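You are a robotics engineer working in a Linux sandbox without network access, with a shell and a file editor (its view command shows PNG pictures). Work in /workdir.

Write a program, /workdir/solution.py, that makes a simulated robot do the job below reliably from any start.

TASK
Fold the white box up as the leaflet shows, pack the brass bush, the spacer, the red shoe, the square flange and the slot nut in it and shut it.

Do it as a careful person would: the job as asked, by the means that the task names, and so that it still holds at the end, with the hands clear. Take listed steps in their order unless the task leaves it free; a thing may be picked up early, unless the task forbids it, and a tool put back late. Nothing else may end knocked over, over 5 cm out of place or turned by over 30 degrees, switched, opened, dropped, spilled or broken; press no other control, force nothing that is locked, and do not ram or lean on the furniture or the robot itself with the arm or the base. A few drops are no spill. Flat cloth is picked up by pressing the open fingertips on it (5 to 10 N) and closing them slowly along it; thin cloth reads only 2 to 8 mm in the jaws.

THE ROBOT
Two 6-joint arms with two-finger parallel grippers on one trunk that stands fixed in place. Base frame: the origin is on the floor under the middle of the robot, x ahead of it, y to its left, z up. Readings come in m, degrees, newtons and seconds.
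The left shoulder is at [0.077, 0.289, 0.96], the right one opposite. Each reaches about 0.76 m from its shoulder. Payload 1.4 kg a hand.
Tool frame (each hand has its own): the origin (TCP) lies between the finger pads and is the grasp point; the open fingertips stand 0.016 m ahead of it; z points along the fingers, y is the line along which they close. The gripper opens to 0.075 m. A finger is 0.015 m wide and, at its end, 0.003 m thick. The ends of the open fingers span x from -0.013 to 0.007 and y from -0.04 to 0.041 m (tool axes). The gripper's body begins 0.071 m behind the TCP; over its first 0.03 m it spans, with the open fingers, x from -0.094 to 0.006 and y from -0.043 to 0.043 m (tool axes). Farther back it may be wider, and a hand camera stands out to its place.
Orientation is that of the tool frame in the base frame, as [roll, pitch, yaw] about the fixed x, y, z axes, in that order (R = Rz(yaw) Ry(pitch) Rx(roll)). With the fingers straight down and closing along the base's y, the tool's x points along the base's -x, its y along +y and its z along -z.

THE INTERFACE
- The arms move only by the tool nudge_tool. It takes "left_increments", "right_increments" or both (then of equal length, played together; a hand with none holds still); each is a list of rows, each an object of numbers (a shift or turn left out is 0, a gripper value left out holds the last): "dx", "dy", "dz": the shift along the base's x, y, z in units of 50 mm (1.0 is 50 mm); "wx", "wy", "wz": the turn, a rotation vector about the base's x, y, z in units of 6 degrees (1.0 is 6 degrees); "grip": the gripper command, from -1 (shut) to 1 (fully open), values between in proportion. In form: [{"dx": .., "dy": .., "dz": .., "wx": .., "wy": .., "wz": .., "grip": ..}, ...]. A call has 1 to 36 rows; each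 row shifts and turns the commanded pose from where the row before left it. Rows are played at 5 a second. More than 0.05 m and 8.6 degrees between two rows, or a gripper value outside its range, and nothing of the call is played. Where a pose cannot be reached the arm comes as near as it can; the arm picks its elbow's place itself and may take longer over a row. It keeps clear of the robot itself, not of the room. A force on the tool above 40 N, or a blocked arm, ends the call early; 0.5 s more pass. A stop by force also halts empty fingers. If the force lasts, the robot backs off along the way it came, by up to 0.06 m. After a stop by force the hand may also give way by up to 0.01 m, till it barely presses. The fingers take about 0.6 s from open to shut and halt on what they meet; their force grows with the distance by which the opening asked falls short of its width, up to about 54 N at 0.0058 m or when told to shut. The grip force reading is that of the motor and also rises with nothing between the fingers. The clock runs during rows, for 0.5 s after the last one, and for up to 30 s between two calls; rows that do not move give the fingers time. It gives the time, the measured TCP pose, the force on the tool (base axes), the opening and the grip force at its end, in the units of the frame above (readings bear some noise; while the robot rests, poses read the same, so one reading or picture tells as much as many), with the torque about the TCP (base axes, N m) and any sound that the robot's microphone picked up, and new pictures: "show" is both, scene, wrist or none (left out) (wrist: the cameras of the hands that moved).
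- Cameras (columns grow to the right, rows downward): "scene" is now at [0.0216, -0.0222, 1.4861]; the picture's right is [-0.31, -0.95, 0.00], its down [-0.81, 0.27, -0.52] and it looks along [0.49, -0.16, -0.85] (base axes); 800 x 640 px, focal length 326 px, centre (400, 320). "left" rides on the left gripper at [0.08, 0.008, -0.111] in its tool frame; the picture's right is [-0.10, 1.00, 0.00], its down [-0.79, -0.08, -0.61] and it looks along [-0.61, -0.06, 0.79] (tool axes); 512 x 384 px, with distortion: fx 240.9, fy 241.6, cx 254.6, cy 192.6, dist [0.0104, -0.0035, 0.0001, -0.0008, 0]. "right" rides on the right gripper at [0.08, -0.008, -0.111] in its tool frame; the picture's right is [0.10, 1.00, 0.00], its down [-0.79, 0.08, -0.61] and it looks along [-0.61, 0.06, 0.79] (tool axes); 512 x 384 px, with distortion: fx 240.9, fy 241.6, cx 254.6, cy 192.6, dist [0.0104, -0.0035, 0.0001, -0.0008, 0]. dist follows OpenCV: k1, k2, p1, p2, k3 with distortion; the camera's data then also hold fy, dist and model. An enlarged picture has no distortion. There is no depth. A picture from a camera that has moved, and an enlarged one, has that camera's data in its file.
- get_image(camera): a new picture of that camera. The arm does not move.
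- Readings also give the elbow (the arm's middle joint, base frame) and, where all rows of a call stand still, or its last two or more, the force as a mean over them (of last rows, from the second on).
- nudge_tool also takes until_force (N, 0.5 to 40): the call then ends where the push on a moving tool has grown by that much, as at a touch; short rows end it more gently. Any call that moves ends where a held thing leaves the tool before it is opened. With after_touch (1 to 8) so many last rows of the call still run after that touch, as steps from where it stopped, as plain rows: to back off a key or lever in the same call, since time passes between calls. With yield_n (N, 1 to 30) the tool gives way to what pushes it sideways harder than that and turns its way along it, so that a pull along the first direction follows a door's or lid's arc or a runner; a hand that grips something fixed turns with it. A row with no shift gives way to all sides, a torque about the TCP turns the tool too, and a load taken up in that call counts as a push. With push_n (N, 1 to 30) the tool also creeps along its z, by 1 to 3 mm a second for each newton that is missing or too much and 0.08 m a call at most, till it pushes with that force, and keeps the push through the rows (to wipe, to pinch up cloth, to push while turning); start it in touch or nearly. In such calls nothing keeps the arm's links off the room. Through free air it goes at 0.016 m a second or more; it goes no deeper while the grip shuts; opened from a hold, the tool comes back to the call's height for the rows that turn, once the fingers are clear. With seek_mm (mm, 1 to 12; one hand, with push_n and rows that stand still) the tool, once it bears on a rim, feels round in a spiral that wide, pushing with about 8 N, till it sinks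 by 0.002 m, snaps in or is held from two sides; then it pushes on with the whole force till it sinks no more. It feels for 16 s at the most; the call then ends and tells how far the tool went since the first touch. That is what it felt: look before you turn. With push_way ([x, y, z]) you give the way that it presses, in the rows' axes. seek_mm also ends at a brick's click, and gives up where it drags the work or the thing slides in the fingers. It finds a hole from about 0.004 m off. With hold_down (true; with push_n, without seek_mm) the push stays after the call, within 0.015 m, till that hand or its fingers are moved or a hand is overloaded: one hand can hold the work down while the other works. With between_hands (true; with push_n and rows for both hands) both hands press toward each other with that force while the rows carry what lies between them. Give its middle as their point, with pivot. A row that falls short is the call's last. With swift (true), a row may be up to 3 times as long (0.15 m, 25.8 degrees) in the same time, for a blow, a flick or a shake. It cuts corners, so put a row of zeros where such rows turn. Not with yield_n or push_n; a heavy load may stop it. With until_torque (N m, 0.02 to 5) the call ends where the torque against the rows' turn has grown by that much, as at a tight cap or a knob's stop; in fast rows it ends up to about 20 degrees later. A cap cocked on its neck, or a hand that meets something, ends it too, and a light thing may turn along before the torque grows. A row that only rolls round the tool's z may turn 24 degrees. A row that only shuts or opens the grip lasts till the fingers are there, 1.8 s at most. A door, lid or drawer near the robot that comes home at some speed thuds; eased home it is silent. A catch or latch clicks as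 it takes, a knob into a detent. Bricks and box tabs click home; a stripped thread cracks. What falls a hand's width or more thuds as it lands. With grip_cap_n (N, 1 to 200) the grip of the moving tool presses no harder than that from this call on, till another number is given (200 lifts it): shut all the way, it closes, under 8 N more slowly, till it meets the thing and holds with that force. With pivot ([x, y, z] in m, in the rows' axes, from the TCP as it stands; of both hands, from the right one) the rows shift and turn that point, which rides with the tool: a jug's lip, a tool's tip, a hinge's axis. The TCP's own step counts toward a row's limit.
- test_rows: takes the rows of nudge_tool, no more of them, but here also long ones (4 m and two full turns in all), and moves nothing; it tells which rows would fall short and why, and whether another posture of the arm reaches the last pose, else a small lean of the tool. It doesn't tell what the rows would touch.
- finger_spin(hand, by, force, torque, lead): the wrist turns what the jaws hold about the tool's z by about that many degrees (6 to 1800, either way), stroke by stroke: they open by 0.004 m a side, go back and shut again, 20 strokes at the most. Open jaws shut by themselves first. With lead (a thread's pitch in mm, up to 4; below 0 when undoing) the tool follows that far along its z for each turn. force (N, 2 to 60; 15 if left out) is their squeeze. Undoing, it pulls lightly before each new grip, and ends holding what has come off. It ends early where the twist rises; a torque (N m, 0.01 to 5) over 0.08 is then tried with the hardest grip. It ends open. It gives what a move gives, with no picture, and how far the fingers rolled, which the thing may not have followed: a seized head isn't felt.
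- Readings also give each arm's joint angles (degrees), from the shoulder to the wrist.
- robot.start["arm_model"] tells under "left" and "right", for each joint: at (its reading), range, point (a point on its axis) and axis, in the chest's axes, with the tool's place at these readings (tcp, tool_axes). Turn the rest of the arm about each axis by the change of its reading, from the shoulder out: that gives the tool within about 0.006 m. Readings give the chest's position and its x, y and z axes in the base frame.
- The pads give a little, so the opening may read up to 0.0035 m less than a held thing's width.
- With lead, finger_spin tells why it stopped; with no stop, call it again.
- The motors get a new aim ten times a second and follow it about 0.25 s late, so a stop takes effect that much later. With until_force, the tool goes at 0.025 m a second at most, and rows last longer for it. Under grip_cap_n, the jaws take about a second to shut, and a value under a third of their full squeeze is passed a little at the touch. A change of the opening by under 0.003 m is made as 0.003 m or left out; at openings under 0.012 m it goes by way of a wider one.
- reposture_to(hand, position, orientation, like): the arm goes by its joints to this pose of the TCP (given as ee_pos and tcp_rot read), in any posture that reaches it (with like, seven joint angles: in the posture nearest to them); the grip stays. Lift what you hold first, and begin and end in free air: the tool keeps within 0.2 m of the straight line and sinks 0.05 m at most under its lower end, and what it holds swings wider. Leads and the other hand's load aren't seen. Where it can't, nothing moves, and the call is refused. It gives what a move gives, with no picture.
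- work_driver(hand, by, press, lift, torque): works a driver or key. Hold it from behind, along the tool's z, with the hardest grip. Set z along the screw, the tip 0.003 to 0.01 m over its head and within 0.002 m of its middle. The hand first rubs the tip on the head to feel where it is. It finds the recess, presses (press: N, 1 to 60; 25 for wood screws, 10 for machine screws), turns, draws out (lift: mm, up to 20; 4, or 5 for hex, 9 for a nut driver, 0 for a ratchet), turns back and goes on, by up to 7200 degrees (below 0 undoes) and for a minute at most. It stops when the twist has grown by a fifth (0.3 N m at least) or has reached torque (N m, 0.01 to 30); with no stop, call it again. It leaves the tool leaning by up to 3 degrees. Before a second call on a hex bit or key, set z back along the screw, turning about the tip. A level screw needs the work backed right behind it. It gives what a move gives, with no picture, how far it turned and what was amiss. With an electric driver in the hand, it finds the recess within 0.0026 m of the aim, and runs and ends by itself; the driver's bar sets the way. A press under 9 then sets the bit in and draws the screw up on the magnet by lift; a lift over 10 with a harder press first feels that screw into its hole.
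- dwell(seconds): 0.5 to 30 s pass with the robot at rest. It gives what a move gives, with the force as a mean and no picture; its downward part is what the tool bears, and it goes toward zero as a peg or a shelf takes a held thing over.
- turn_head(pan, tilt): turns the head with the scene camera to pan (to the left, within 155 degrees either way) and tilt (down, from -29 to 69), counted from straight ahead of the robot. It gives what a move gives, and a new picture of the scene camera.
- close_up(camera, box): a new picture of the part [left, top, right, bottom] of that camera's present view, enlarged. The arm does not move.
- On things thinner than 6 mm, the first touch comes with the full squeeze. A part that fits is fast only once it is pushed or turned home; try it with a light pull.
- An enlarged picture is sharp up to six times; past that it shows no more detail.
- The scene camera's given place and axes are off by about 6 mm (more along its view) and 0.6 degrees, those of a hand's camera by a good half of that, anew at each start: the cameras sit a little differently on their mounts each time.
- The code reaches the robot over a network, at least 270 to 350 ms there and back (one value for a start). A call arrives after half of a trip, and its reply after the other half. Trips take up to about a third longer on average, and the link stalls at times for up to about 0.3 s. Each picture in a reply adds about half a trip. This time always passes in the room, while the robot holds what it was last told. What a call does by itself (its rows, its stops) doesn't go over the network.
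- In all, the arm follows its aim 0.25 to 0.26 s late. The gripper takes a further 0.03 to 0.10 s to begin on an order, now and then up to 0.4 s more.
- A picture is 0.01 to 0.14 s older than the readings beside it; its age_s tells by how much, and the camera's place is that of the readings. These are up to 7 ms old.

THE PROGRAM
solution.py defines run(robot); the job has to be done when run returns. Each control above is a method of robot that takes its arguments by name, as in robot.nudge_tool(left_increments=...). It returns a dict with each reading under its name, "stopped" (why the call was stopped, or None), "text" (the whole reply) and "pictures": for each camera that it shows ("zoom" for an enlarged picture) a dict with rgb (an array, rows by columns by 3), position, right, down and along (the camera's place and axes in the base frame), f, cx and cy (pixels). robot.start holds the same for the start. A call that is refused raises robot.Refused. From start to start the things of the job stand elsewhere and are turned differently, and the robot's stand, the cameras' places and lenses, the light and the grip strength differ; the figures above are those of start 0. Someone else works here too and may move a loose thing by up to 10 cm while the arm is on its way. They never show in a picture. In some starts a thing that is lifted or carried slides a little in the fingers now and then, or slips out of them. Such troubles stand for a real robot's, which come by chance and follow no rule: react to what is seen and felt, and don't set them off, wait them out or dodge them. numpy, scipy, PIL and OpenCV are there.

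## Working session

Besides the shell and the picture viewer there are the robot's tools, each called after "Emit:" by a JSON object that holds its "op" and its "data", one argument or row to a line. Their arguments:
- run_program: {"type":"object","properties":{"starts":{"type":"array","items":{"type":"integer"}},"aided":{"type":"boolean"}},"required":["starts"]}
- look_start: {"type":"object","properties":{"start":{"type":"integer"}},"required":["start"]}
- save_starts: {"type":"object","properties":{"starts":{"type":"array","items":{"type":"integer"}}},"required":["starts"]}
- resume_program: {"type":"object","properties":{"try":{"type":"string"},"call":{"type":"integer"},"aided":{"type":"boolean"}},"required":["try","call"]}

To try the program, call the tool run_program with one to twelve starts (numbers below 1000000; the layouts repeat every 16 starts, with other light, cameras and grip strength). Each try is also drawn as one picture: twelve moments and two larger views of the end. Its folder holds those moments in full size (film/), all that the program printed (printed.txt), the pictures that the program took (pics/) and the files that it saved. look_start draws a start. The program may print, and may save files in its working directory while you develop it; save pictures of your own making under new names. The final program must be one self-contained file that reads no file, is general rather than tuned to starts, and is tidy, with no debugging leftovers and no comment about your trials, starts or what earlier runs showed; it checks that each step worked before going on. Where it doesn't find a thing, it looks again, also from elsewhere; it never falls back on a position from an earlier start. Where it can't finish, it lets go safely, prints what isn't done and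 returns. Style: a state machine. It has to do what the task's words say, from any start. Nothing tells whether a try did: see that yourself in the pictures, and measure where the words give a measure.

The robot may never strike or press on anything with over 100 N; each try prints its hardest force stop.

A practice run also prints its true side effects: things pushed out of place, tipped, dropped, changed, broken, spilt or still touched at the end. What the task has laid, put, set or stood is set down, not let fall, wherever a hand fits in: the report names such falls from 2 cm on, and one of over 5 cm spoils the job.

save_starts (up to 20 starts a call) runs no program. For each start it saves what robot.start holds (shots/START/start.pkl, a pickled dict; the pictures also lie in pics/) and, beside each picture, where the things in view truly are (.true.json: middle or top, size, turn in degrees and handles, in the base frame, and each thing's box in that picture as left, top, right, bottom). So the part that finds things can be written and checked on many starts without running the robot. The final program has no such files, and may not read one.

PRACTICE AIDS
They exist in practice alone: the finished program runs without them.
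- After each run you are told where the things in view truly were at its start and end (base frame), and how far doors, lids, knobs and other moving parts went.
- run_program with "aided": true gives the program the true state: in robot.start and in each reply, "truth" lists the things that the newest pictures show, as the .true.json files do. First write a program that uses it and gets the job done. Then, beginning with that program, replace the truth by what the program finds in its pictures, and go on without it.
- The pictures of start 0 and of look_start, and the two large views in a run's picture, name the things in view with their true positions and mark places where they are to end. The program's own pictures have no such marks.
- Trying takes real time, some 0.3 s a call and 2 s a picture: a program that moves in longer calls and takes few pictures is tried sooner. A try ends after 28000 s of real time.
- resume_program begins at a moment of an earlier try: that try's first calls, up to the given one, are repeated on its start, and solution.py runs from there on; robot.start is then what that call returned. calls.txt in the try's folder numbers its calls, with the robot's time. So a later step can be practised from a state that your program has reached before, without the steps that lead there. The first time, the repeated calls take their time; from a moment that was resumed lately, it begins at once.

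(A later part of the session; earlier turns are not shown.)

View /workdir/tmp/l.png

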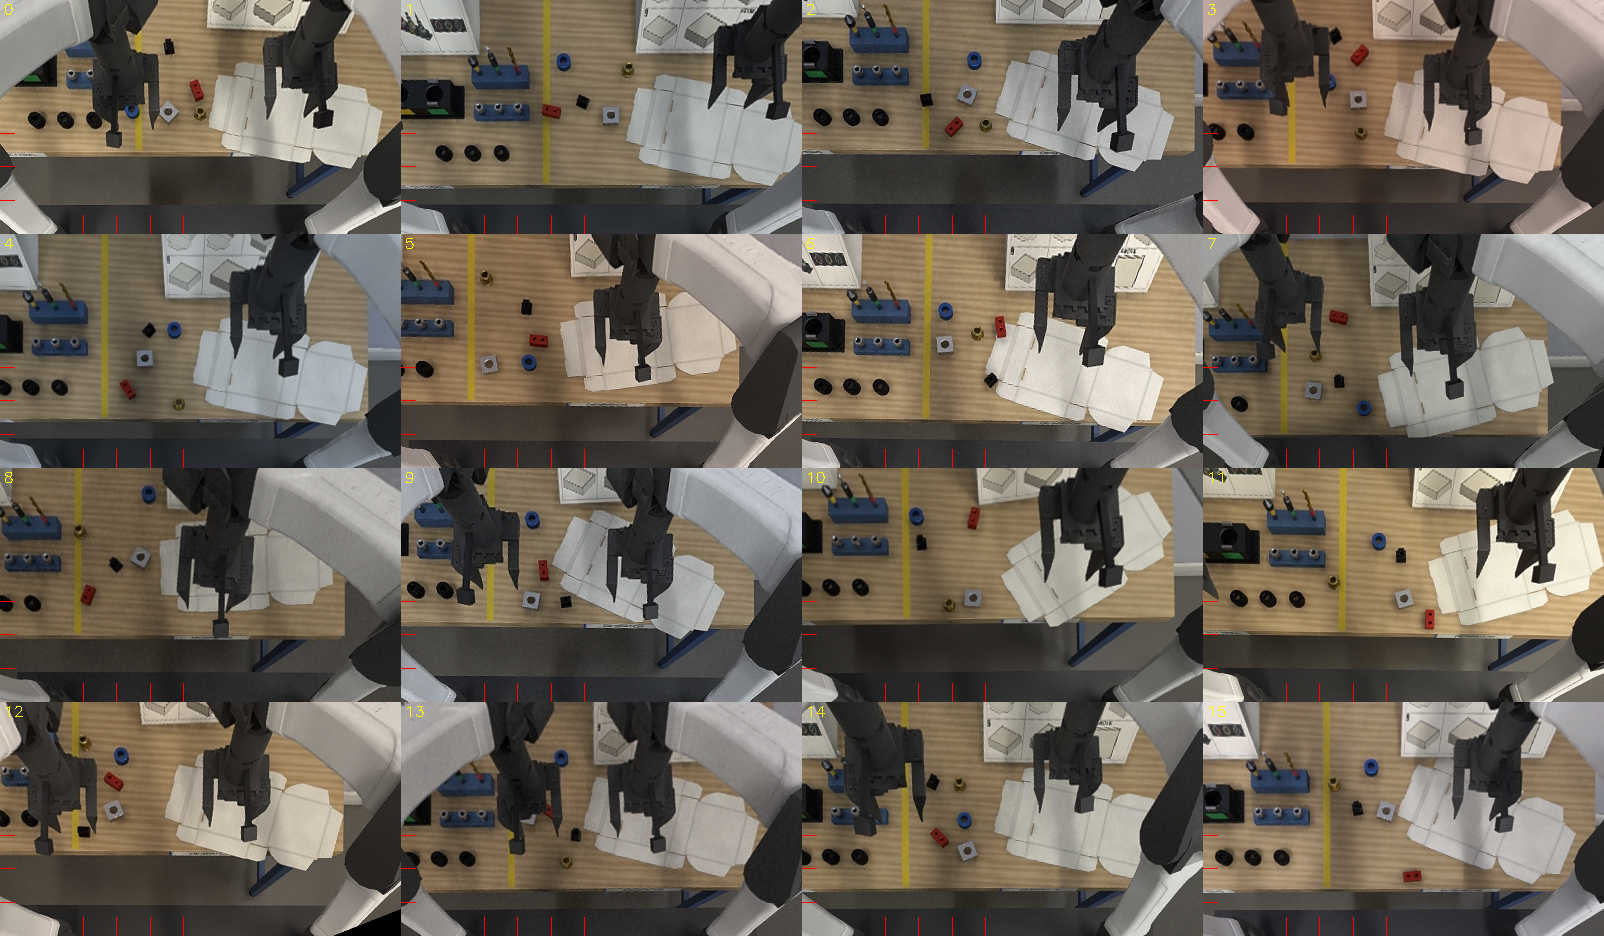

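```bash
cd /workdir; ls; ls dev dev/src; wc -l dev/src/* dev/*.py; cat solution.py
```

```text
dev
pics
runs
shots
solution.py
start0
tmp
dev:
__pycache__
build.py
core.py
e_job_072.bak
fake.py
harness.py
job.py
kin.py
layout.py
sheet.py
show.sh
src
th7.pkl
vis.py

dev/src:
a_base.py
b_box.py
c_vision.py
d_cell.py
d_eyes.py
e_job.py
f_job.py
   235 dev/src/a_base.py
   169 dev/src/b_box.py
   121 dev/src/c_vision.py
   161 dev/src/d_cell.py
    20 dev/src/d_eyes.py
   251 dev/src/e_job.py
   263 dev/src/f_job.py
     3 dev/build.py
   121 dev/core.py
    32 dev/fake.py
   110 dev/harness.py
  1220 dev/job.py
    59 dev/kin.py
     1 dev/layout.py
    14 dev/sheet.py
   108 dev/vis.py
  2888 total
import sys; sys.path.insert(0,'/workdir/dev')
import harness
def run(robot): harness.run(robot,resume=('071_start12',342),focus=(0,-20,60),fine={'tuck_in':3,'shut':12},film=('shut','tuck_in'))
```

```bash
cd /workdir/dev; cat src/a_base.py src/b_box.py
```

```text
"""Folds the white mailer box, packs five parts in it and shuts it.

The box frame has its origin on the table under the middle of the floor, Y toward the front wall and
Z up. Places in it are given in millimetres, places in the base frame in metres, angles in degrees.
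"""
import functools
import itertools
import re
from collections import namedtuple

import cv2
import numpy as np
from scipy.ndimage import gaussian_filter, map_coordinates
from scipy.optimize import least_squares
from scipy.spatial import ConvexHull
from scipy.spatial.transform import Rotation

X, Y, Z = np.eye(3)


class Setback(Exception):
    """A step did not work; it may be tried again."""


# ---------------------------------------------------------------------------------------- geometry

def vec(*values):
    return np.array(values, float)


def unit(v):
    return v / np.linalg.norm(v)


def sin(degrees):
    return np.sin(np.radians(degrees))


def cos(degrees):
    return np.cos(np.radians(degrees))


def wrap(degrees, period=360):
    return (degrees + period / 2) % period - period / 2


def skew(v):
    return np.array([[0, -v[2], v[1]], [v[2], 0, -v[0]], [-v[1], v[0], 0]])


def exp_rot(v):
    return cv2.Rodrigues(np.array(v, float))[0]


def log_rot(R):
    return Rotation.from_matrix(R).as_rotvec()


def turn(axis, degrees):
    return exp_rot(axis * np.radians(degrees))


def tilt(toward, degrees):
    """The turn that swings hanging fingers toward a level direction."""
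    return turn(np.cross(toward, Z), degrees)


def hanging(x_axis):
    """Tool orientation with the fingers straight down."""
    return np.c_[x_axis, np.cross(-Z, x_axis), -Z]


def ahead(lean):
    """Tool orientation with the jaws along Y and the fingers leaning toward X."""
    return tilt(X, lean) @ hanging(-X)


def corners(xs, ys, zs):
    return np.array([(x, y, z) for x in xs for y in ys for z in zs], float)


# -------------------------------------------------------------------------------------------- arms

OPEN = 75

# A tool pose in the base frame, the opening in mm (None keeps it) and the wrench that the tool exerts.
Way = namedtuple("Way", "p R gap load", defaults=(None, np.zeros(6)))


def between(start, goal, share):
    return Way(start.p + share * (goal.p - start.p), exp_rot(share * log_rot(goal.R @ start.R.T)) @ start.R,
               goal.gap, start.load + share * (goal.load - start.load))


def fingertip(R, y=0.0):
    """The lowest point of a finger's end (tool axes, mm) at the place y along the jaws."""
    return vec(np.clip(-40 * R[2, 0], -6, 6), y, 16)


def hand_hulls(gap):
    """Convex pieces of a hand (tool axes, mm): two fingers, rail, motor and camera."""
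    sections = ((16, -6, 6.5, 0, 3), (-35, -53, 7, 1, 17), (-54, -95, 7.5, 2, 24), (-72, -95, 7.5, 2, 27))
    fingers = [np.vstack([corners((x0, x1), (side * (gap / 2 + y0), side * (gap / 2 + y1)), (z,))
                          for z, x0, x1, y0, y1 in sections]) for side in (1, -1)]
    return fingers + [corners((-95, 8), (-43, 43), (-92, -65)), corners((-74, -14), (-30, 30), (-190, -92)),
                      corners((-14, 95), (-20, 20), (-132, -100))]


def clearance(way, points):
    """About how many millimetres the hand stays away from points."""
    local = np.c_[1000 * (points - way.p) @ way.R, np.ones(len(points))]
    return min((local @ ConvexHull(hull).equations.T).max(1).min() for hull in hand_hulls(way.gap))


class Arm:
    """Kinematics of one arm, a fitted model of how it differs from its readings, and its command."""

    JOINTS = [0, 1, 3, 4, 5, 6]
    STIFFNESS = vec(320, 360, 320, 16, 14, 10)
    FLEX = vec(1, 1, 1, 12, 12, 12) / 1000
    SEED = vec(20, 20, 100, 50, 90, 0)

    def __init__(self, name, start):
        model, chest = start["arm_model"][name], vec(*start["chest position"])
        self.name = name
        self.zero, self.range, self.points, axes = (
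            np.array(model[key], float)[self.JOINTS] for key in ("at", "range", "point", "axis"))
        self.points += chest
        self.axes = axes / np.linalg.norm(axes, axis=1)[:, None]
        self.tcp = model["tcp"] + chest
        self.tool = Rotation.from_matrix(np.transpose(model["tool_axes"])).as_matrix()
        self.errors = np.zeros(24)
        self.views = []
        self.adrift = False
        self.update(start)
        self.yield_command()

    def update(self, reply):
        self.q = vec(*reply[self.name + "_joint angles"])[self.JOINTS]
        self.gap = 1000 * reply[self.name + "_finger_gap"]
        self.read = (vec(*reply[self.name + "_ee_pos"]),
                     Rotation.from_euler("xyz", reply[self.name + "_tcp_rot"], degrees=True).as_matrix())

    def yield_command(self):
        """Takes the present pose as the commanded one, as the robot does after a stop."""
        self.command, self.aim = self.read, self.pose()

    def pose(self):
        error = self.error(self.q)
        return Way(self.read[0] + error[3:], exp_rot(error[:3]) @ self.read[1])

    def chain(self, q):
        R, t, points, axes = np.eye(3), np.zeros(3), [], []
        for point, axis, angle in zip(self.points, self.axes, np.radians(q - self.zero)):
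            points.append(R @ point + t)
            axes.append(R @ axis)
            step = exp_rot(axes[-1] * angle)
            R, t = step @ R, step @ (t - points[-1]) + points[-1]
        p, points, axes = R @ self.tcp + t, np.array(points), np.array(axes)
        return p, R @ self.tool, points, np.vstack([np.cross(axes, p - points).T, axes.T])

    def solve(self, p, R, q=SEED):
        """Joint angles for a pose as read, and whether they reach it."""
        weight = vec(1, 1, 1, 0.2, 0.2, 0.2)
        for _ in range(60):
            now_p, now_R, _, J = self.chain(q)
            miss = weight * np.r_[p - now_p, log_rot(R @ now_R.T)]
            if np.linalg.norm(miss) < 1e-4:
                break
            J = J * weight[:, None]
            step = np.degrees(J.T @ np.linalg.solve(J @ J.T + 1e-4 * np.eye(6), miss))
            q, before = np.clip(q + step * min(1, 20 / np.abs(step).max()), *self.range.T), q
            if np.abs(q - before).max() < 1e-2:
                break
        return q, np.linalg.norm(miss) < 1e-3

    def basis(self, q):
        """Turn and shift of the hand per unit of joint offset, sag, shoulder error and camera mount."""
        p, R, points, J = self.chain(q)
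        masses = ((1, 1.3, points[1:3].mean(0)), (2, 1.0, points[2:4].mean(0)), (3, 0.45, points[4]),
                  (4, 0.4, points[5]), (5, 0.7, p + R @ vec(-0.04, 0, -0.09)))
        gravity = [sum(-9.8 * mass * (at - points[j]) @ np.cross(Z, J[3:, j]) for link, mass, at in masses
                       if link >= j) for j in range(6)]
        J, one, none = np.roll(J, 3, 0), np.eye(3), np.zeros((3, 3))
        return np.hstack([J * 0.03, J * gravity * [0, 0.001, 0.001, 0.008, 0.008, 0.008],
                          np.vstack([one, -skew(p - self.points[0])]) * 0.012, np.vstack([none, one]) * 0.008,
                          np.vstack([R, skew(R @ vec(0.08, 0, -0.111)) @ R]) * 0.006, np.vstack([none, R]) * 0.005])

    def error(self, q):
        return self.basis(q)[:, :18] @ self.errors[:18]

    def learn(self, correction, weight):
        """Refits the error model with one more measured correction of the hand camera's pose."""
        self.views.append((weight @ self.basis(self.q), weight @ correction))
        A, b = (np.concatenate(part) for part in zip(*self.views))
        self.errors = np.linalg.solve(A.T @ A + np.eye(len(self.errors)), A.T @ b)

    def order(self, way, q=SEED):
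        """The pose to command so that the tool truly stands at a way and exerts its load, the joints, their room."""
        for _ in range(2):
            error = self.error(q)
            p, R = way.p - error[3:], exp_rot(-error[:3]) @ way.R
            q, reached = self.solve(p, R, q)
        now_p, now_R, _, J = self.chain(q)
        wound = q + np.degrees(J.T @ way.load * (1 / self.STIFFNESS + self.FLEX))
        wound_p, wound_R = self.chain(wound)[:2]
        room = min(np.min([q, wound] - self.range[:, 0]), np.min(self.range[:, 1] - [q, wound]), q[2] - 20)
        return (p + wound_p - now_p, wound_R @ now_R.T @ R), q, max(room, 0) if reached else -1.0

    def margin(self, ways):
        """The least room in degrees that the joints have at these ways; below zero if out of reach."""
        least, q = 90.0, self.SEED
        for way in ways:
            _, q, room = self.order(way, q)
            least = min(least, room)
            if least < 0:
                break
        return least

    def above(self, way, height):
        """An unloaded way some millimetres over this one, drawn toward the shoulder where reach is short."""
        inward = unit((self.points[0] - way.p) * (1, 1, 0))
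        options = [Way(way.p + (Z + share * inward) * height / 1000, way.R, way.gap) for share in (0, 0.15, 0.3, 0.6)]
        return next((option for option in options if self.margin([option]) > 3), options[-1])

    def torques(self):
        """What the joints exert, from how far they lag behind their command."""
        p, R = self.chain(self.q)[:2]
        wound = self.solve(self.command[0] + p - self.read[0], self.command[1] @ self.read[1].T @ R, self.q)[0]
        return self.STIFFNESS * np.radians(wound - self.q)

    def effort(self):
        """The force that the tool exerts."""
        J, weight = self.chain(self.q)[3], 1 / vec(0.8, 1.0, 0.8, 0.15, 0.12, 0.1)
        return np.linalg.lstsq(J[:3].T * weight[:, None], self.torques() * weight, rcond=None)[0]


# --------------------------------------------------------------------------------------------- box

CARD, WALL, LID = 2.8, 49.3, 153.1
Panel = namedtuple("Panel", "parent hinge out outline")


def make_panels():
    """The flat blank: each panel's parent, a point of its crease, the way it sticks out, its outline."""
    def both(half):
        return half + [(-x, y) for x, y in half[::-1]]

    panels = {
        "floor": (None, (0, 0), Y, both([(86.5, -81.5), (86.5, 81.5)])),
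        "front": ("floor", (0, 81.5), Y, both([(87, 81.5), (87, 130.7)])),
        "top": ("front", (0, 130.7), Y, both([(83.4, 130.7), (83.4, 137.4)])),
        "inner": ("top", (0, 137.4), Y,
                  both([(83.4, 137.4), (81.2, 183.7), (65, 183.7), (63, 186.6), (31, 186.6), (29, 183.7)])),
        "back": ("floor", (0, -81.5), -Y, both([(86.5, -130.9), (86.5, -81.5)])),
        "lid": ("back", (0, -130.9), -Y, both([(82.5, -284), (82.5, -130.9)])),
        "tuck": ("lid", (0, -284), -Y, both([(65.4, -323), (76.4, -284)]))}
    for sign, side in ((1, "far"), (-1, "near")):
        for name, parent, (hinge_x, hinge_y), out, outline in (
                (side, "floor", (86.5, 0), sign * X, [(86.5, -78.5), (135.7, -78.5), (135.7, 78.5), (86.5, 78.5)]),
                (side + " front ear", side, (86.5, 78.5), Y,
                 [(89.7, 78.5), (133.7, 78.5), (133.7, 117.5), (124.3, 137.6), (89.7, 137.6)]),
                (side + " back ear", side, (86.5, -78.5), -Y,
                 [(89.7, -135), (124.3, -135), (133.7, -114.5), (133.7, -78.5), (89.7, -78.5)]),
                (side + " wing", "lid", (82.5, -215), sign * X,
                 [(82.5, -136.5), (82.5, -277), (122.6, -261), (122.6, -181), (114, -165), (106, -153),
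                  (98, -145), (90, -139.5)])):
            panels[name] = (parent, (sign * hinge_x, hinge_y), out, [(sign * x, y) for x, y in outline][::sign])
    return {name: Panel(parent, vec(*hinge, CARD / 2), out, np.array(outline, "f4"))
            for name, (parent, hinge, out, outline) in panels.items()}


def make_rim(step=3):
    """Points on the panels' outlines: panel number, place, outward normal and whether the card is cut there."""
    slots = [np.array([(x - 18, 72.4), (x - 18, 76.7), (x + 18, 76.7), (x + 18, 72.4)], "f4") for x in (47, -47)]
    rim = []
    for number, outline in [*enumerate(panel.outline for panel in PANELS.values()), *((0, slot) for slot in slots)]:
        for a, b in zip(outline, np.roll(outline, -1, 0)):
            count = int(np.linalg.norm(b - a) / step)
            normal = unit(b - a)[::-1] * (1, -1)
            for k in range(count):
                point = a + (b - a) * (k + 0.5) / count
                beyond = tuple(map(float, point + 0.6 * normal))
                cut = any(outline is slot for slot in slots) or all(
                    cv2.pointPolygonTest(panel.outline, beyond, False) < 0 for panel in PANELS.values())
                rim.append((number, *point, *normal, cut))
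    rim = np.array(rim)
    flat = np.zeros((len(rim), 1))
    return rim[:, 0].astype(int), np.c_[rim[:, 1:3], flat + CARD / 2], np.c_[rim[:, 3:5], flat], rim[:, 5] > 0


def make_chart():
    """The number of the panel at each millimetre of the flat blank, 255 beside it."""
    chart = np.full((700, 700), 255, "u1")
    for number, panel in enumerate(PANELS.values()):
        cv2.fillPoly(chart, [((panel.outline + 350) * 16).astype("i4")], number, shift=4)
    return chart


PANELS = make_panels()
RIM_PANEL, RIM_POINT, RIM_NORMAL, RIM_CUT = make_rim()
CHART = make_chart()

# How a flap is curled: where on its crease, the way it sticks out, its length, how far behind the crease a finger may
# stand, the squeeze that breaks the crease, the peak and force of a last press, and the angle that it has to keep.
Flap = namedtuple("Flap", "hinge out length room squeeze peak press enough")
FLAPS = {"top": Flap(PANELS["top"].hinge, Y, 53, 44, 11, 0, 0, 66),
         "tuck": Flap(PANELS["tuck"].hinge, -Y, 39, 49, 18, 0, 0, 42),
         **{side: Flap(PANELS[side].hinge - 20 * Y, PANELS[side].out, WALL, 59, 18, 160, 24, 84) for side in ("far", "near")},
         **{wing: Flap(PANELS[wing].hinge - 5 * Y, PANELS[wing].out, 40.1, 50, 18, 174, 14, 94)
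            for wing in ("far wing", "near wing")}}
LID_FLAPS = "far wing", "near wing", "tuck"


def set_after(peak):
    """The angle that a crease keeps after it was bent this far."""
    return 0.6 * max(peak - 15, 0)


class Box:
    """Where the box stands and how far each crease is bent."""

    def __init__(self, x, y, yaw, table, angles=None):
        self.origin, self.yaw, self.R = vec(x, y, table), yaw, turn(Z, yaw)
        self.angles = dict(angles or dict.fromkeys(PANELS, 0.0))

    def changed(self, shift=(0, 0, 0), **angles):
        return Box(*(self.origin[:2] + shift[:2]), self.yaw + shift[2], self.origin[2], {**self.angles, **angles})

    def moved(self, pivot, shift, spin):
        """The box shifted and turned about one of its points."""
        turned = self.changed((0, 0, spin))
        return turned.changed((*(self.place(pivot) + shift - turned.place(pivot))[:2], 0))

    def place(self, point):
        return self.origin + point @ self.R.T / 1000

    def local(self, p):
        return 1000 * (p - self.origin) @ self.R

    def way(self, point, R, tip, force=np.zeros(3), gap=None):
        """The way that puts a point of the tool (tip) on a point of the box and exerts a force there."""
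        R, force = self.R @ R, self.R @ force
        lever = R @ tip / 1000
        return Way(self.place(point) - lever, R, gap, np.r_[force, np.cross(lever, force)])

    def frames(self):
        """For each panel the turn and shift from the flat blank to its present place in the box frame."""
        frames = {None: (np.eye(3), np.zeros(3))}
        for name, panel in PANELS.items():
            R, t = frames[panel.parent]
            bend = tilt(panel.out, self.angles[name])
            frames[name] = R @ bend, R @ (panel.hinge - bend @ panel.hinge) + t
        return tuple(np.array(part) for part in zip(*(frames[name] for name in PANELS)))

    def edges(self):
        """The rim points in the box frame."""
        R, t = (part[RIM_PANEL] for part in self.frames())
        return np.einsum("nij,nj->ni", R, RIM_POINT) + t

    def covers(self, eye, targets):
        """For rays from the eye to targets (box frame), the share of the way at which they first meet card."""
        first = np.full(len(targets), np.inf)
        for number, (R, t) in enumerate(zip(*self.frames())):
            start, along = (eye - t) @ R, (targets - eye) @ R
            share = (CARD / 2 * (1 + np.sign(start[2] - CARD / 2)) - start[2]) / (along[:, 2] + 1e-9)
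            column, row = np.clip(np.round(start[:2] + share[:, None] * along[:, :2]) + 350, 0, 699).astype(int).T
            first = np.where((CHART[row, column] == number) & (share > 0), np.minimum(first, share), first)
        return first


# ------------------------------------------------------------------------------------------- parts

class Part(namedtuple("Part", "length width height round slot")):
    """Sizes in mm, whether it is round, and its place in the box."""

    def span(self, across):
        return self.length if across else self.width


PARTS = {"spacer": Part(42, 42, 17, True, (44, -31)),
         "square flange": Part(46, 46, 16, False, (40, 29)),
         "slot nut": Part(32, 30, 20, False, (-1, -35)),
         "brass bush": Part(38, 38, 20, True, (-44, -31)),
         "red shoe": Part(52, 26, 18, False, (-38, 31))}

# The middle of a part's foot and the heading of its length.
Spot = namedtuple("Spot", "p yaw")


def crown(name, spot):
    """Points round the top of a part."""
    part, angles = PARTS[name], np.arange(0, 360, 15)
    ring = np.c_[cos(angles), sin(angles)]
    if not part.round:
        ring /= np.abs(ring).max(1, keepdims=True)
    return spot.p + np.c_[ring * (part.length / 2, part.width / 2), np.full(len(ring), part.height)] @ turn(Z, spot.yaw).T / 1000


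def grip(place, heading, lean, gap):
    """The way at which the fingers stand on both sides of a part's foot."""
    R = turn(Z, heading) @ ahead(lean)
    middle = R @ vec(0, 0, 8)
    return Way(place + vec(-middle[0], -middle[1], 4.5 - R[2] @ fingertip(R)) / 1000, R, gap)
```

```bash
cd /workdir/dev; cat src/c_vision.py src/d_cell.py src/d_eyes.py
```

```text
# ------------------------------------------------------------------------------------------ vision

def project(camera, points):
    ray = (points - camera["position"]) @ np.c_[camera["right"], camera["down"], camera["along"]]
    depth = np.maximum(ray[..., 2], 1e-3)
    x, y = ray[..., 0] / depth, ray[..., 1] / depth
    if "dist" in camera:
        k1, k2, p1, p2 = camera["dist"][:4]
        r = np.minimum(x * x + y * y, 4)
        grow = 1 + k1 * r + k2 * r * r
        x, y = x * grow + 2 * p1 * x * y + p2 * (r + 2 * x * x), y * grow + p1 * (r + 2 * y * y) + 2 * p2 * x * y
    return np.stack([camera["cx"] - 0.5 + camera["f"] * x, camera["cy"] - 0.5 + camera.get("fy", camera["f"]) * y], -1)


def corrected(camera, correction, about):
    """The camera turned about a point by the first three numbers and shifted by the last three."""
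    R = exp_rot(correction[:3])
    return dict(camera, position=R @ (camera["position"] - about) + about + correction[3:],
                **{axis: R @ camera[axis] for axis in ("right", "down", "along")})


def sample(image, uv):
    return map_coordinates(image, [uv[..., 1], uv[..., 0]], order=1, mode="nearest")


def paint_hull(mask, camera, points):
    ahead = (points - camera["position"]) @ camera["along"] > 0.01
    if ahead.sum() > 2:
        hull = cv2.convexHull(np.clip(project(camera, points[ahead]), -2e4, 2e4).astype("i4"))
        cv2.fillConvexPoly(mask, hull, 1)


class View:
    """A picture with its camera's best known pose and a mask of what the robot itself hides."""

    def __init__(self, camera, hulls):
        self.camera = camera
        self.white = np.log(gaussian_filter(camera["rgb"][..., 2].astype("f4"), 0.7) + 12)
        hidden = np.zeros(self.white.shape, "u1")
        for hull in hulls:
            paint_hull(hidden, camera, hull)
        self.hidden = cv2.dilate(hidden, np.ones((15, 15), "u1"))
        self.hidden[:4] = self.hidden[-4:] = self.hidden[:, :4] = self.hidden[:, -4:] = 1

    def shows(self, uv):
        return sample(self.hidden, uv) == 0

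    def rim(self, box, chosen, outward=0.0):
        """Places of rim points on the faces that are turned to the camera, in the box frame."""
        R, t = (part[RIM_PANEL[chosen]] for part in box.frames())
        points = np.einsum("nij,nj->ni", R, RIM_POINT[chosen] + outward * RIM_NORMAL[chosen]) + t
        facing = np.sign(((box.local(self.camera["position"]) - points) * R[:, :, 2]).sum(1))
        return points + R[:, :, 2] * facing[:, None] * CARD / 2

    def outline(self, box):
        """The rim points at which white card should be seen to end."""
        eye, every = box.local(self.camera["position"]), np.arange(len(RIM_PANEL))
        points, beyond = self.rim(box, every), self.rim(box, every, 4.0)
        sight = eye - points
        distance = np.linalg.norm(sight, axis=1)
        in_view = (1 - box.covers(eye, points)) * distance < 4
        normal = box.frames()[0][RIM_PANEL, :, 2]
        broad = np.abs((sight * normal).sum(1)) > 0.12 * distance
        cut_shows = RIM_CUT & ((sight * (beyond - points)).sum(1) > 1.4 * distance)
        return every[in_view & broad & (cut_shows | np.isinf(box.covers(eye, beyond)))]

    def contrast(self, box, chosen, width, camera=None):
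        """How much whiter the picture is inside than outside at each rim point; nan where it is hidden."""
        inner, outer = (project(camera or self.camera, box.place(self.rim(box, chosen, outward)))
                        for outward in (-width, width))
        step = np.clip(sample(self.white, inner) - sample(self.white, outer), -0.3, 0.3) / 0.3
        return np.where(self.shows(inner) & self.shows(outer), step, np.nan)

    def edges(self, box, camera, reach):
        """The rim points that have an edge within reach (pixels), with that edge's place and normal."""
        chosen = self.outline(box)
        points, beyond = self.rim(box, chosen), self.rim(box, chosen, 1.0)
        along = np.cross(box.frames()[0][RIM_PANEL[chosen], :, 2], beyond - points)
        uv, uv_along, uv_beyond = (project(camera, box.place(p)) for p in (points, points + along, beyond))
        normal = (uv_along - uv)[:, ::-1] * (1, -1)
        normal *= np.sign(((uv_beyond - uv) * normal).sum(1, keepdims=True)) / (
            np.linalg.norm(normal, axis=1, keepdims=True) + 1e-9)
        offsets = np.arange(-reach - 1, reach + 1.01, 0.5)
        profile = sample(self.white, uv[:, None] + offsets[None, :, None] * normal[:, None])
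        drop, offsets = profile[:, :-4] - profile[:, 4:], offsets[2:-2]
        peaks = (drop >= np.roll(drop, 1, 1)) & (drop >= np.roll(drop, -1, 1))
        best = np.argmax(np.minimum(drop, 0.35) * np.exp(-0.5 * (offsets / reach) ** 2) * peaks, 1)
        best = best.clip(1, len(offsets) - 2)
        before, peak, after = (drop[np.arange(len(best)), best + k] for k in (-1, 0, 1))
        offset = offsets[best] + 0.25 * np.clip((before - after) / np.minimum(before - 2 * peak + after, -1e-6), -2, 2)
        found = self.shows(uv) & (peak > 0.08)
        return chosen[found], (uv + offset[:, None] * normal)[found], normal[found], self.shows(uv).sum()

    def fit(self, model, spread, coarse):
        """Fits numbers of known spread so that model(numbers) = (box, camera) matches the picture's edges.

        Returns the numbers, their information matrix and the share of the outline that matched.
        """
        numbers, width = np.zeros(len(spread)), spread / 2
        chosen, random = self.outline(model(numbers)[0])[::2], np.random.default_rng(0)
        for band in (12, 9, 6, 4) if coarse else ():
            tries = numbers + random.normal(size=(120, len(spread))) * width * (np.arange(120) > 0)[:, None]
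            scores = [np.nansum(self.contrast(box, chosen, band, camera)) for box, camera in map(model, tries)]
            best = tries[np.argsort(scores)[-12:]]
            numbers, width = best.mean(0), best.std(0) * 1.1
        for reach in (10, 8, 6, 4, 3, 2):
            chosen, target, normal, expected = self.edges(*model(numbers), reach)
            if len(chosen) < 30:
                return numbers, np.diag(spread ** -2), 0.0

            def misses(scaled):
                box, camera = model(scaled * spread)
                uv = project(camera, box.place(self.rim(box, chosen)))
                return np.r_[((uv - target) * normal).sum(1), scaled]

            result = least_squares(misses, numbers / spread, loss="cauchy", f_scale=reach / 4, max_nfev=8)
            numbers = result.x * spread
        jacobian = result.jac / spread
        return numbers, jacobian.T @ jacobian, (np.abs(result.fun[:len(chosen)]) < 1.2).sum() / expected


# ------------------------------------------------------------------------------------------ motion

class Cell:
    """The robot: moves along ways and pictures with corrected cameras."""

    def __init__(self, robot):
        self.robot = robot
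        self.left, self.right = Arm("left", robot.start), Arm("right", robot.start)
        self.arms = self.left, self.right
        self.scene = robot.start["pictures"]["scene"]
        self.scene_error = np.zeros(6)
        self.clicks = 0

    def other(self, arm):
        return self.right if arm is self.left else self.left

    def call(self, control, **arguments):
        try:
            reply = getattr(self.robot, control)(**arguments)
        except self.robot.Refused as refusal:
            raise Setback(f"{control} was refused: {refusal}") from None
        self.clicks += str(reply.get("heard")).count("click")
        if "left_ee_pos" in reply:
            for arm in self.arms:
                arm.update(reply)
        return reply

    def plan(self, courses, step, swing):
        """Commands that take the arms through their ways on straight lines, step (mm) or swing (degrees) at a time."""
        commands, joints = [], {arm: arm.q for arm in courses}
        for number in range(len(next(iter(courses.values())))):
            legs = {arm: ([arm.aim, *ways][number], ways[number]) for arm, ways in courses.items()}
            count = int(0.98 + max(max(0.5, 1000 * np.linalg.norm(goal.p - start.p) / step,
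                                       np.degrees(np.linalg.norm(log_rot(goal.R @ start.R.T))) / swing,
                                       np.linalg.norm((goal.load - start.load)[:3]) / 5) for start, goal in legs.values()))
            for share in np.arange(1, count + 1) / count:
                commands.append({})
                for arm, (start, goal) in legs.items():
                    order, joints[arm], room = arm.order(between(start, goal, share), joints[arm])
                    if room < 0:
                        raise Setback(f"the {arm.name} arm cannot reach far enough")
                    commands[-1][arm] = Way(*order, goal.gap)
        return commands

    def play(self, commands, carrying=False, **options):
        """Sends commands as rows. Card that springs out of the jaws ends a call; the rest is then sent anew."""
        while commands:
            last = {arm: Way(*arm.command) for arm in commands[0]}
            rows, owners = {arm: [] for arm in last}, []
            for number, command in enumerate(commands[:30]):
                deltas = {arm: np.r_[(way.p - last[arm].p) / 0.05, np.degrees(log_rot(way.R @ last[arm].R.T)) / 6]
                          for arm, way in command.items()}
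                parts = int(1.02 + max(max(np.linalg.norm(delta[:3]), np.linalg.norm(delta[3:]) / 1.4)
                                       for delta in deltas.values()))
                if len(owners) + parts > 36:
                    break
                for arm, way in command.items():
                    row = dict(zip(("dx", "dy", "dz", "wx", "wy", "wz"), map(float, deltas[arm] / parts)))
                    if way.gap is not None:
                        row["grip"] = float(np.clip(2 * way.gap / OPEN - 1, -1, 1))
                    rows[arm] += [row] * parts
                owners, last = owners + [number] * parts, command
            resting = {arm: (arm.read, arm.command) for arm in self.arms if arm not in rows}
            reply = self.call("nudge_tool", **{arm.name + "_increments": rows[arm] for arm in rows}, **options)
            trouble = reply["stopped"] or next((f"{key}: {reply[key]}" for key in reply if "reach" in key), None)
            if not trouble:
                for arm, way in last.items():
                    arm.command = way[:2]
                commands = commands[owners[-1] + 1:]
                continue
            for arm in rows:
                arm.yield_command()
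            for holder, (read, pressing) in resting.items():
                holder.command = read
                self.play([{holder: Way(*pressing)}] * 2)
            self.left.adrift = self.right.adrift = True
            row = re.search(r"row (\d+).*left the tool", trouble)
            if carrying or not row:
                raise Setback(f"a move was stopped ({trouble})")
            commands = commands[owners[int(row[1]) - 1]:]

    def anchor(self, arm):
        """A stop leaves the commanded pose known only roughly; this sets it anew, in free air."""
        p, R = arm.command
        self.call("reposture_to", hand=arm.name, position=p.tolist(), like=np.insert(arm.q, 2, 0).tolist(),
                  orientation=Rotation.from_matrix(R).as_euler("xyz", degrees=True).tolist())
        arm.adrift = False

    def move(self, arm, ways, step=30, swing=7, rest=0, along=None, **options):
        """Takes an arm through ways, and the other arm at the same time through the ways given as along."""
        courses = {arm: ways, self.other(arm): along} if along else {arm: ways}
        commands = self.plan(courses, step, swing)
        self.play(commands + commands[-1:] * rest, **options)
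        for moved, course in courses.items():
            moved.aim = course[-1]._replace(gap=None)

    def travel(self, arm, goal, **options):
        """Swings the joints evenly to a way in free air, without dipping under the line between the ends."""
        def lowest(way):
            return way.p[2] + (np.vstack(hand_hulls(OPEN)) @ way.R[2]).min() / 1000

        _, end, room = arm.order(goal)
        if room < 0:
            raise Setback(f"the {arm.name} arm cannot reach far enough")
        begin, ways = arm.order(arm.aim, arm.q)[1], []
        count = int(np.abs(end - begin).max() / 12) + 1
        for share in np.arange(1, count) / count:
            q = begin + share * (end - begin)
            (p, R), error = arm.chain(q)[:2], arm.error(q)
            way = Way(p + error[3:], exp_rot(error[:3]) @ R, goal.gap)
            dip = (1 - share) * lowest(arm.aim) + share * lowest(goal) - lowest(way)
            raised = way._replace(p=way.p + Z * max(dip, 0))
            ways.append(raised if arm.order(raised, q)[2] > 0 else way)
        self.move(arm, [*ways, goal], step=40, **options)
        if arm.adrift:
            self.anchor(arm)

    def rise(self, arm, height):
        """Takes the load off, then lifts the hand by some millimetres."""
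        eased = [arm.aim._replace(load=np.zeros(6))] * 2 if arm.aim.load.any() else []
        self.move(arm, [*eased, arm.above(arm.aim, height)])

    def park(self, arm):
        """Swings the arm out to its side, where it hides nothing from the scene camera."""
        aside = Way(*arm.chain(vec(-45, 0, 95, 72, 90, 0))[:2])
        if np.linalg.norm(arm.aim.p - aside.p) > 0.03:
            self.travel(arm, aside)

    def hulls(self):
        """Convex pieces of both arms in the base frame."""
        cube, pieces = corners(*[(-0.045, 0.045)] * 3), []
        for arm in self.arms:
            hand, joints = arm.pose(), arm.chain(arm.q)[2]
            pieces += [hand.p + hull @ hand.R.T / 1000 for hull in hand_hulls(arm.gap)]
            pieces += [np.vstack([a + cube, b + cube]) for a, b in zip(joints[1:-1], joints[2:])]
        return pieces

    def hand_view(self, arm):
        camera = self.call("get_image", camera=arm.name)["pictures"][arm.name]
        own, hulls = 9 * self.arms.index(arm), self.hulls()
        return View(corrected(camera, arm.basis(arm.q) @ arm.errors, arm.read[0]),
                    hulls[own:own + 3] + hulls[9 - own:18 - own])

    def scene_view(self, middle=None, radius=0.0):
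        """A new picture of the scene camera, or of its part round a point."""
        if middle is None:
            camera = self.call("get_image", camera="scene")["pictures"]["scene"]
        else:
            half = self.scene["f"] * radius / np.linalg.norm(middle - self.scene["position"])
            u, v = project(self.scene, middle)
            window = [float(edge) for edge in (u - half, v - 0.8 * half, u + half, v + 0.8 * half)]
            camera = self.call("close_up", camera="scene", box=window)["pictures"]["zoom"]
        return View(corrected(camera, self.scene_error, self.scene["position"]), self.hulls())

    def face(self, point):
        """Turns the head to a point."""
        ray = point - self.scene["position"]
        pan, down = np.degrees([np.arctan2(ray[1], ray[0]), np.arctan2(-ray[2], np.hypot(*ray[:2]))])
        self.scene = self.call("turn_head", pan=float(pan), tilt=float(min(down, 69)))["pictures"]["scene"]


# ---------------------------------------------------------------------------------------- looking

class Eyes(Cell):
    """Keeps track of the box and the parts."""

    def __init__(self, robot):
        super().__init__(robot)
        self.box, self.parts, self.measured = None, {}, False

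    def check_hand(self, arm):
        view, hand, known = self.hand_view(arm), arm.pose().p, len(arm.views)
        spread = np.repeat([0.08, 0.02], 3) / min(1 + known, 5)
        correction, information, match = view.fit(
            lambda numbers: (self.box, corrected(view.camera, numbers, hand)), spread, known < 4)
        if match > 0.6:
            doubt = 4 * np.linalg.inv(information) + np.diag(np.repeat([0.002, 0.0007], 3) ** 2)
            arm.learn(arm.basis(arm.q) @ arm.errors + correction, np.linalg.cholesky(np.linalg.inv(doubt)).T)
        return correction, match
```

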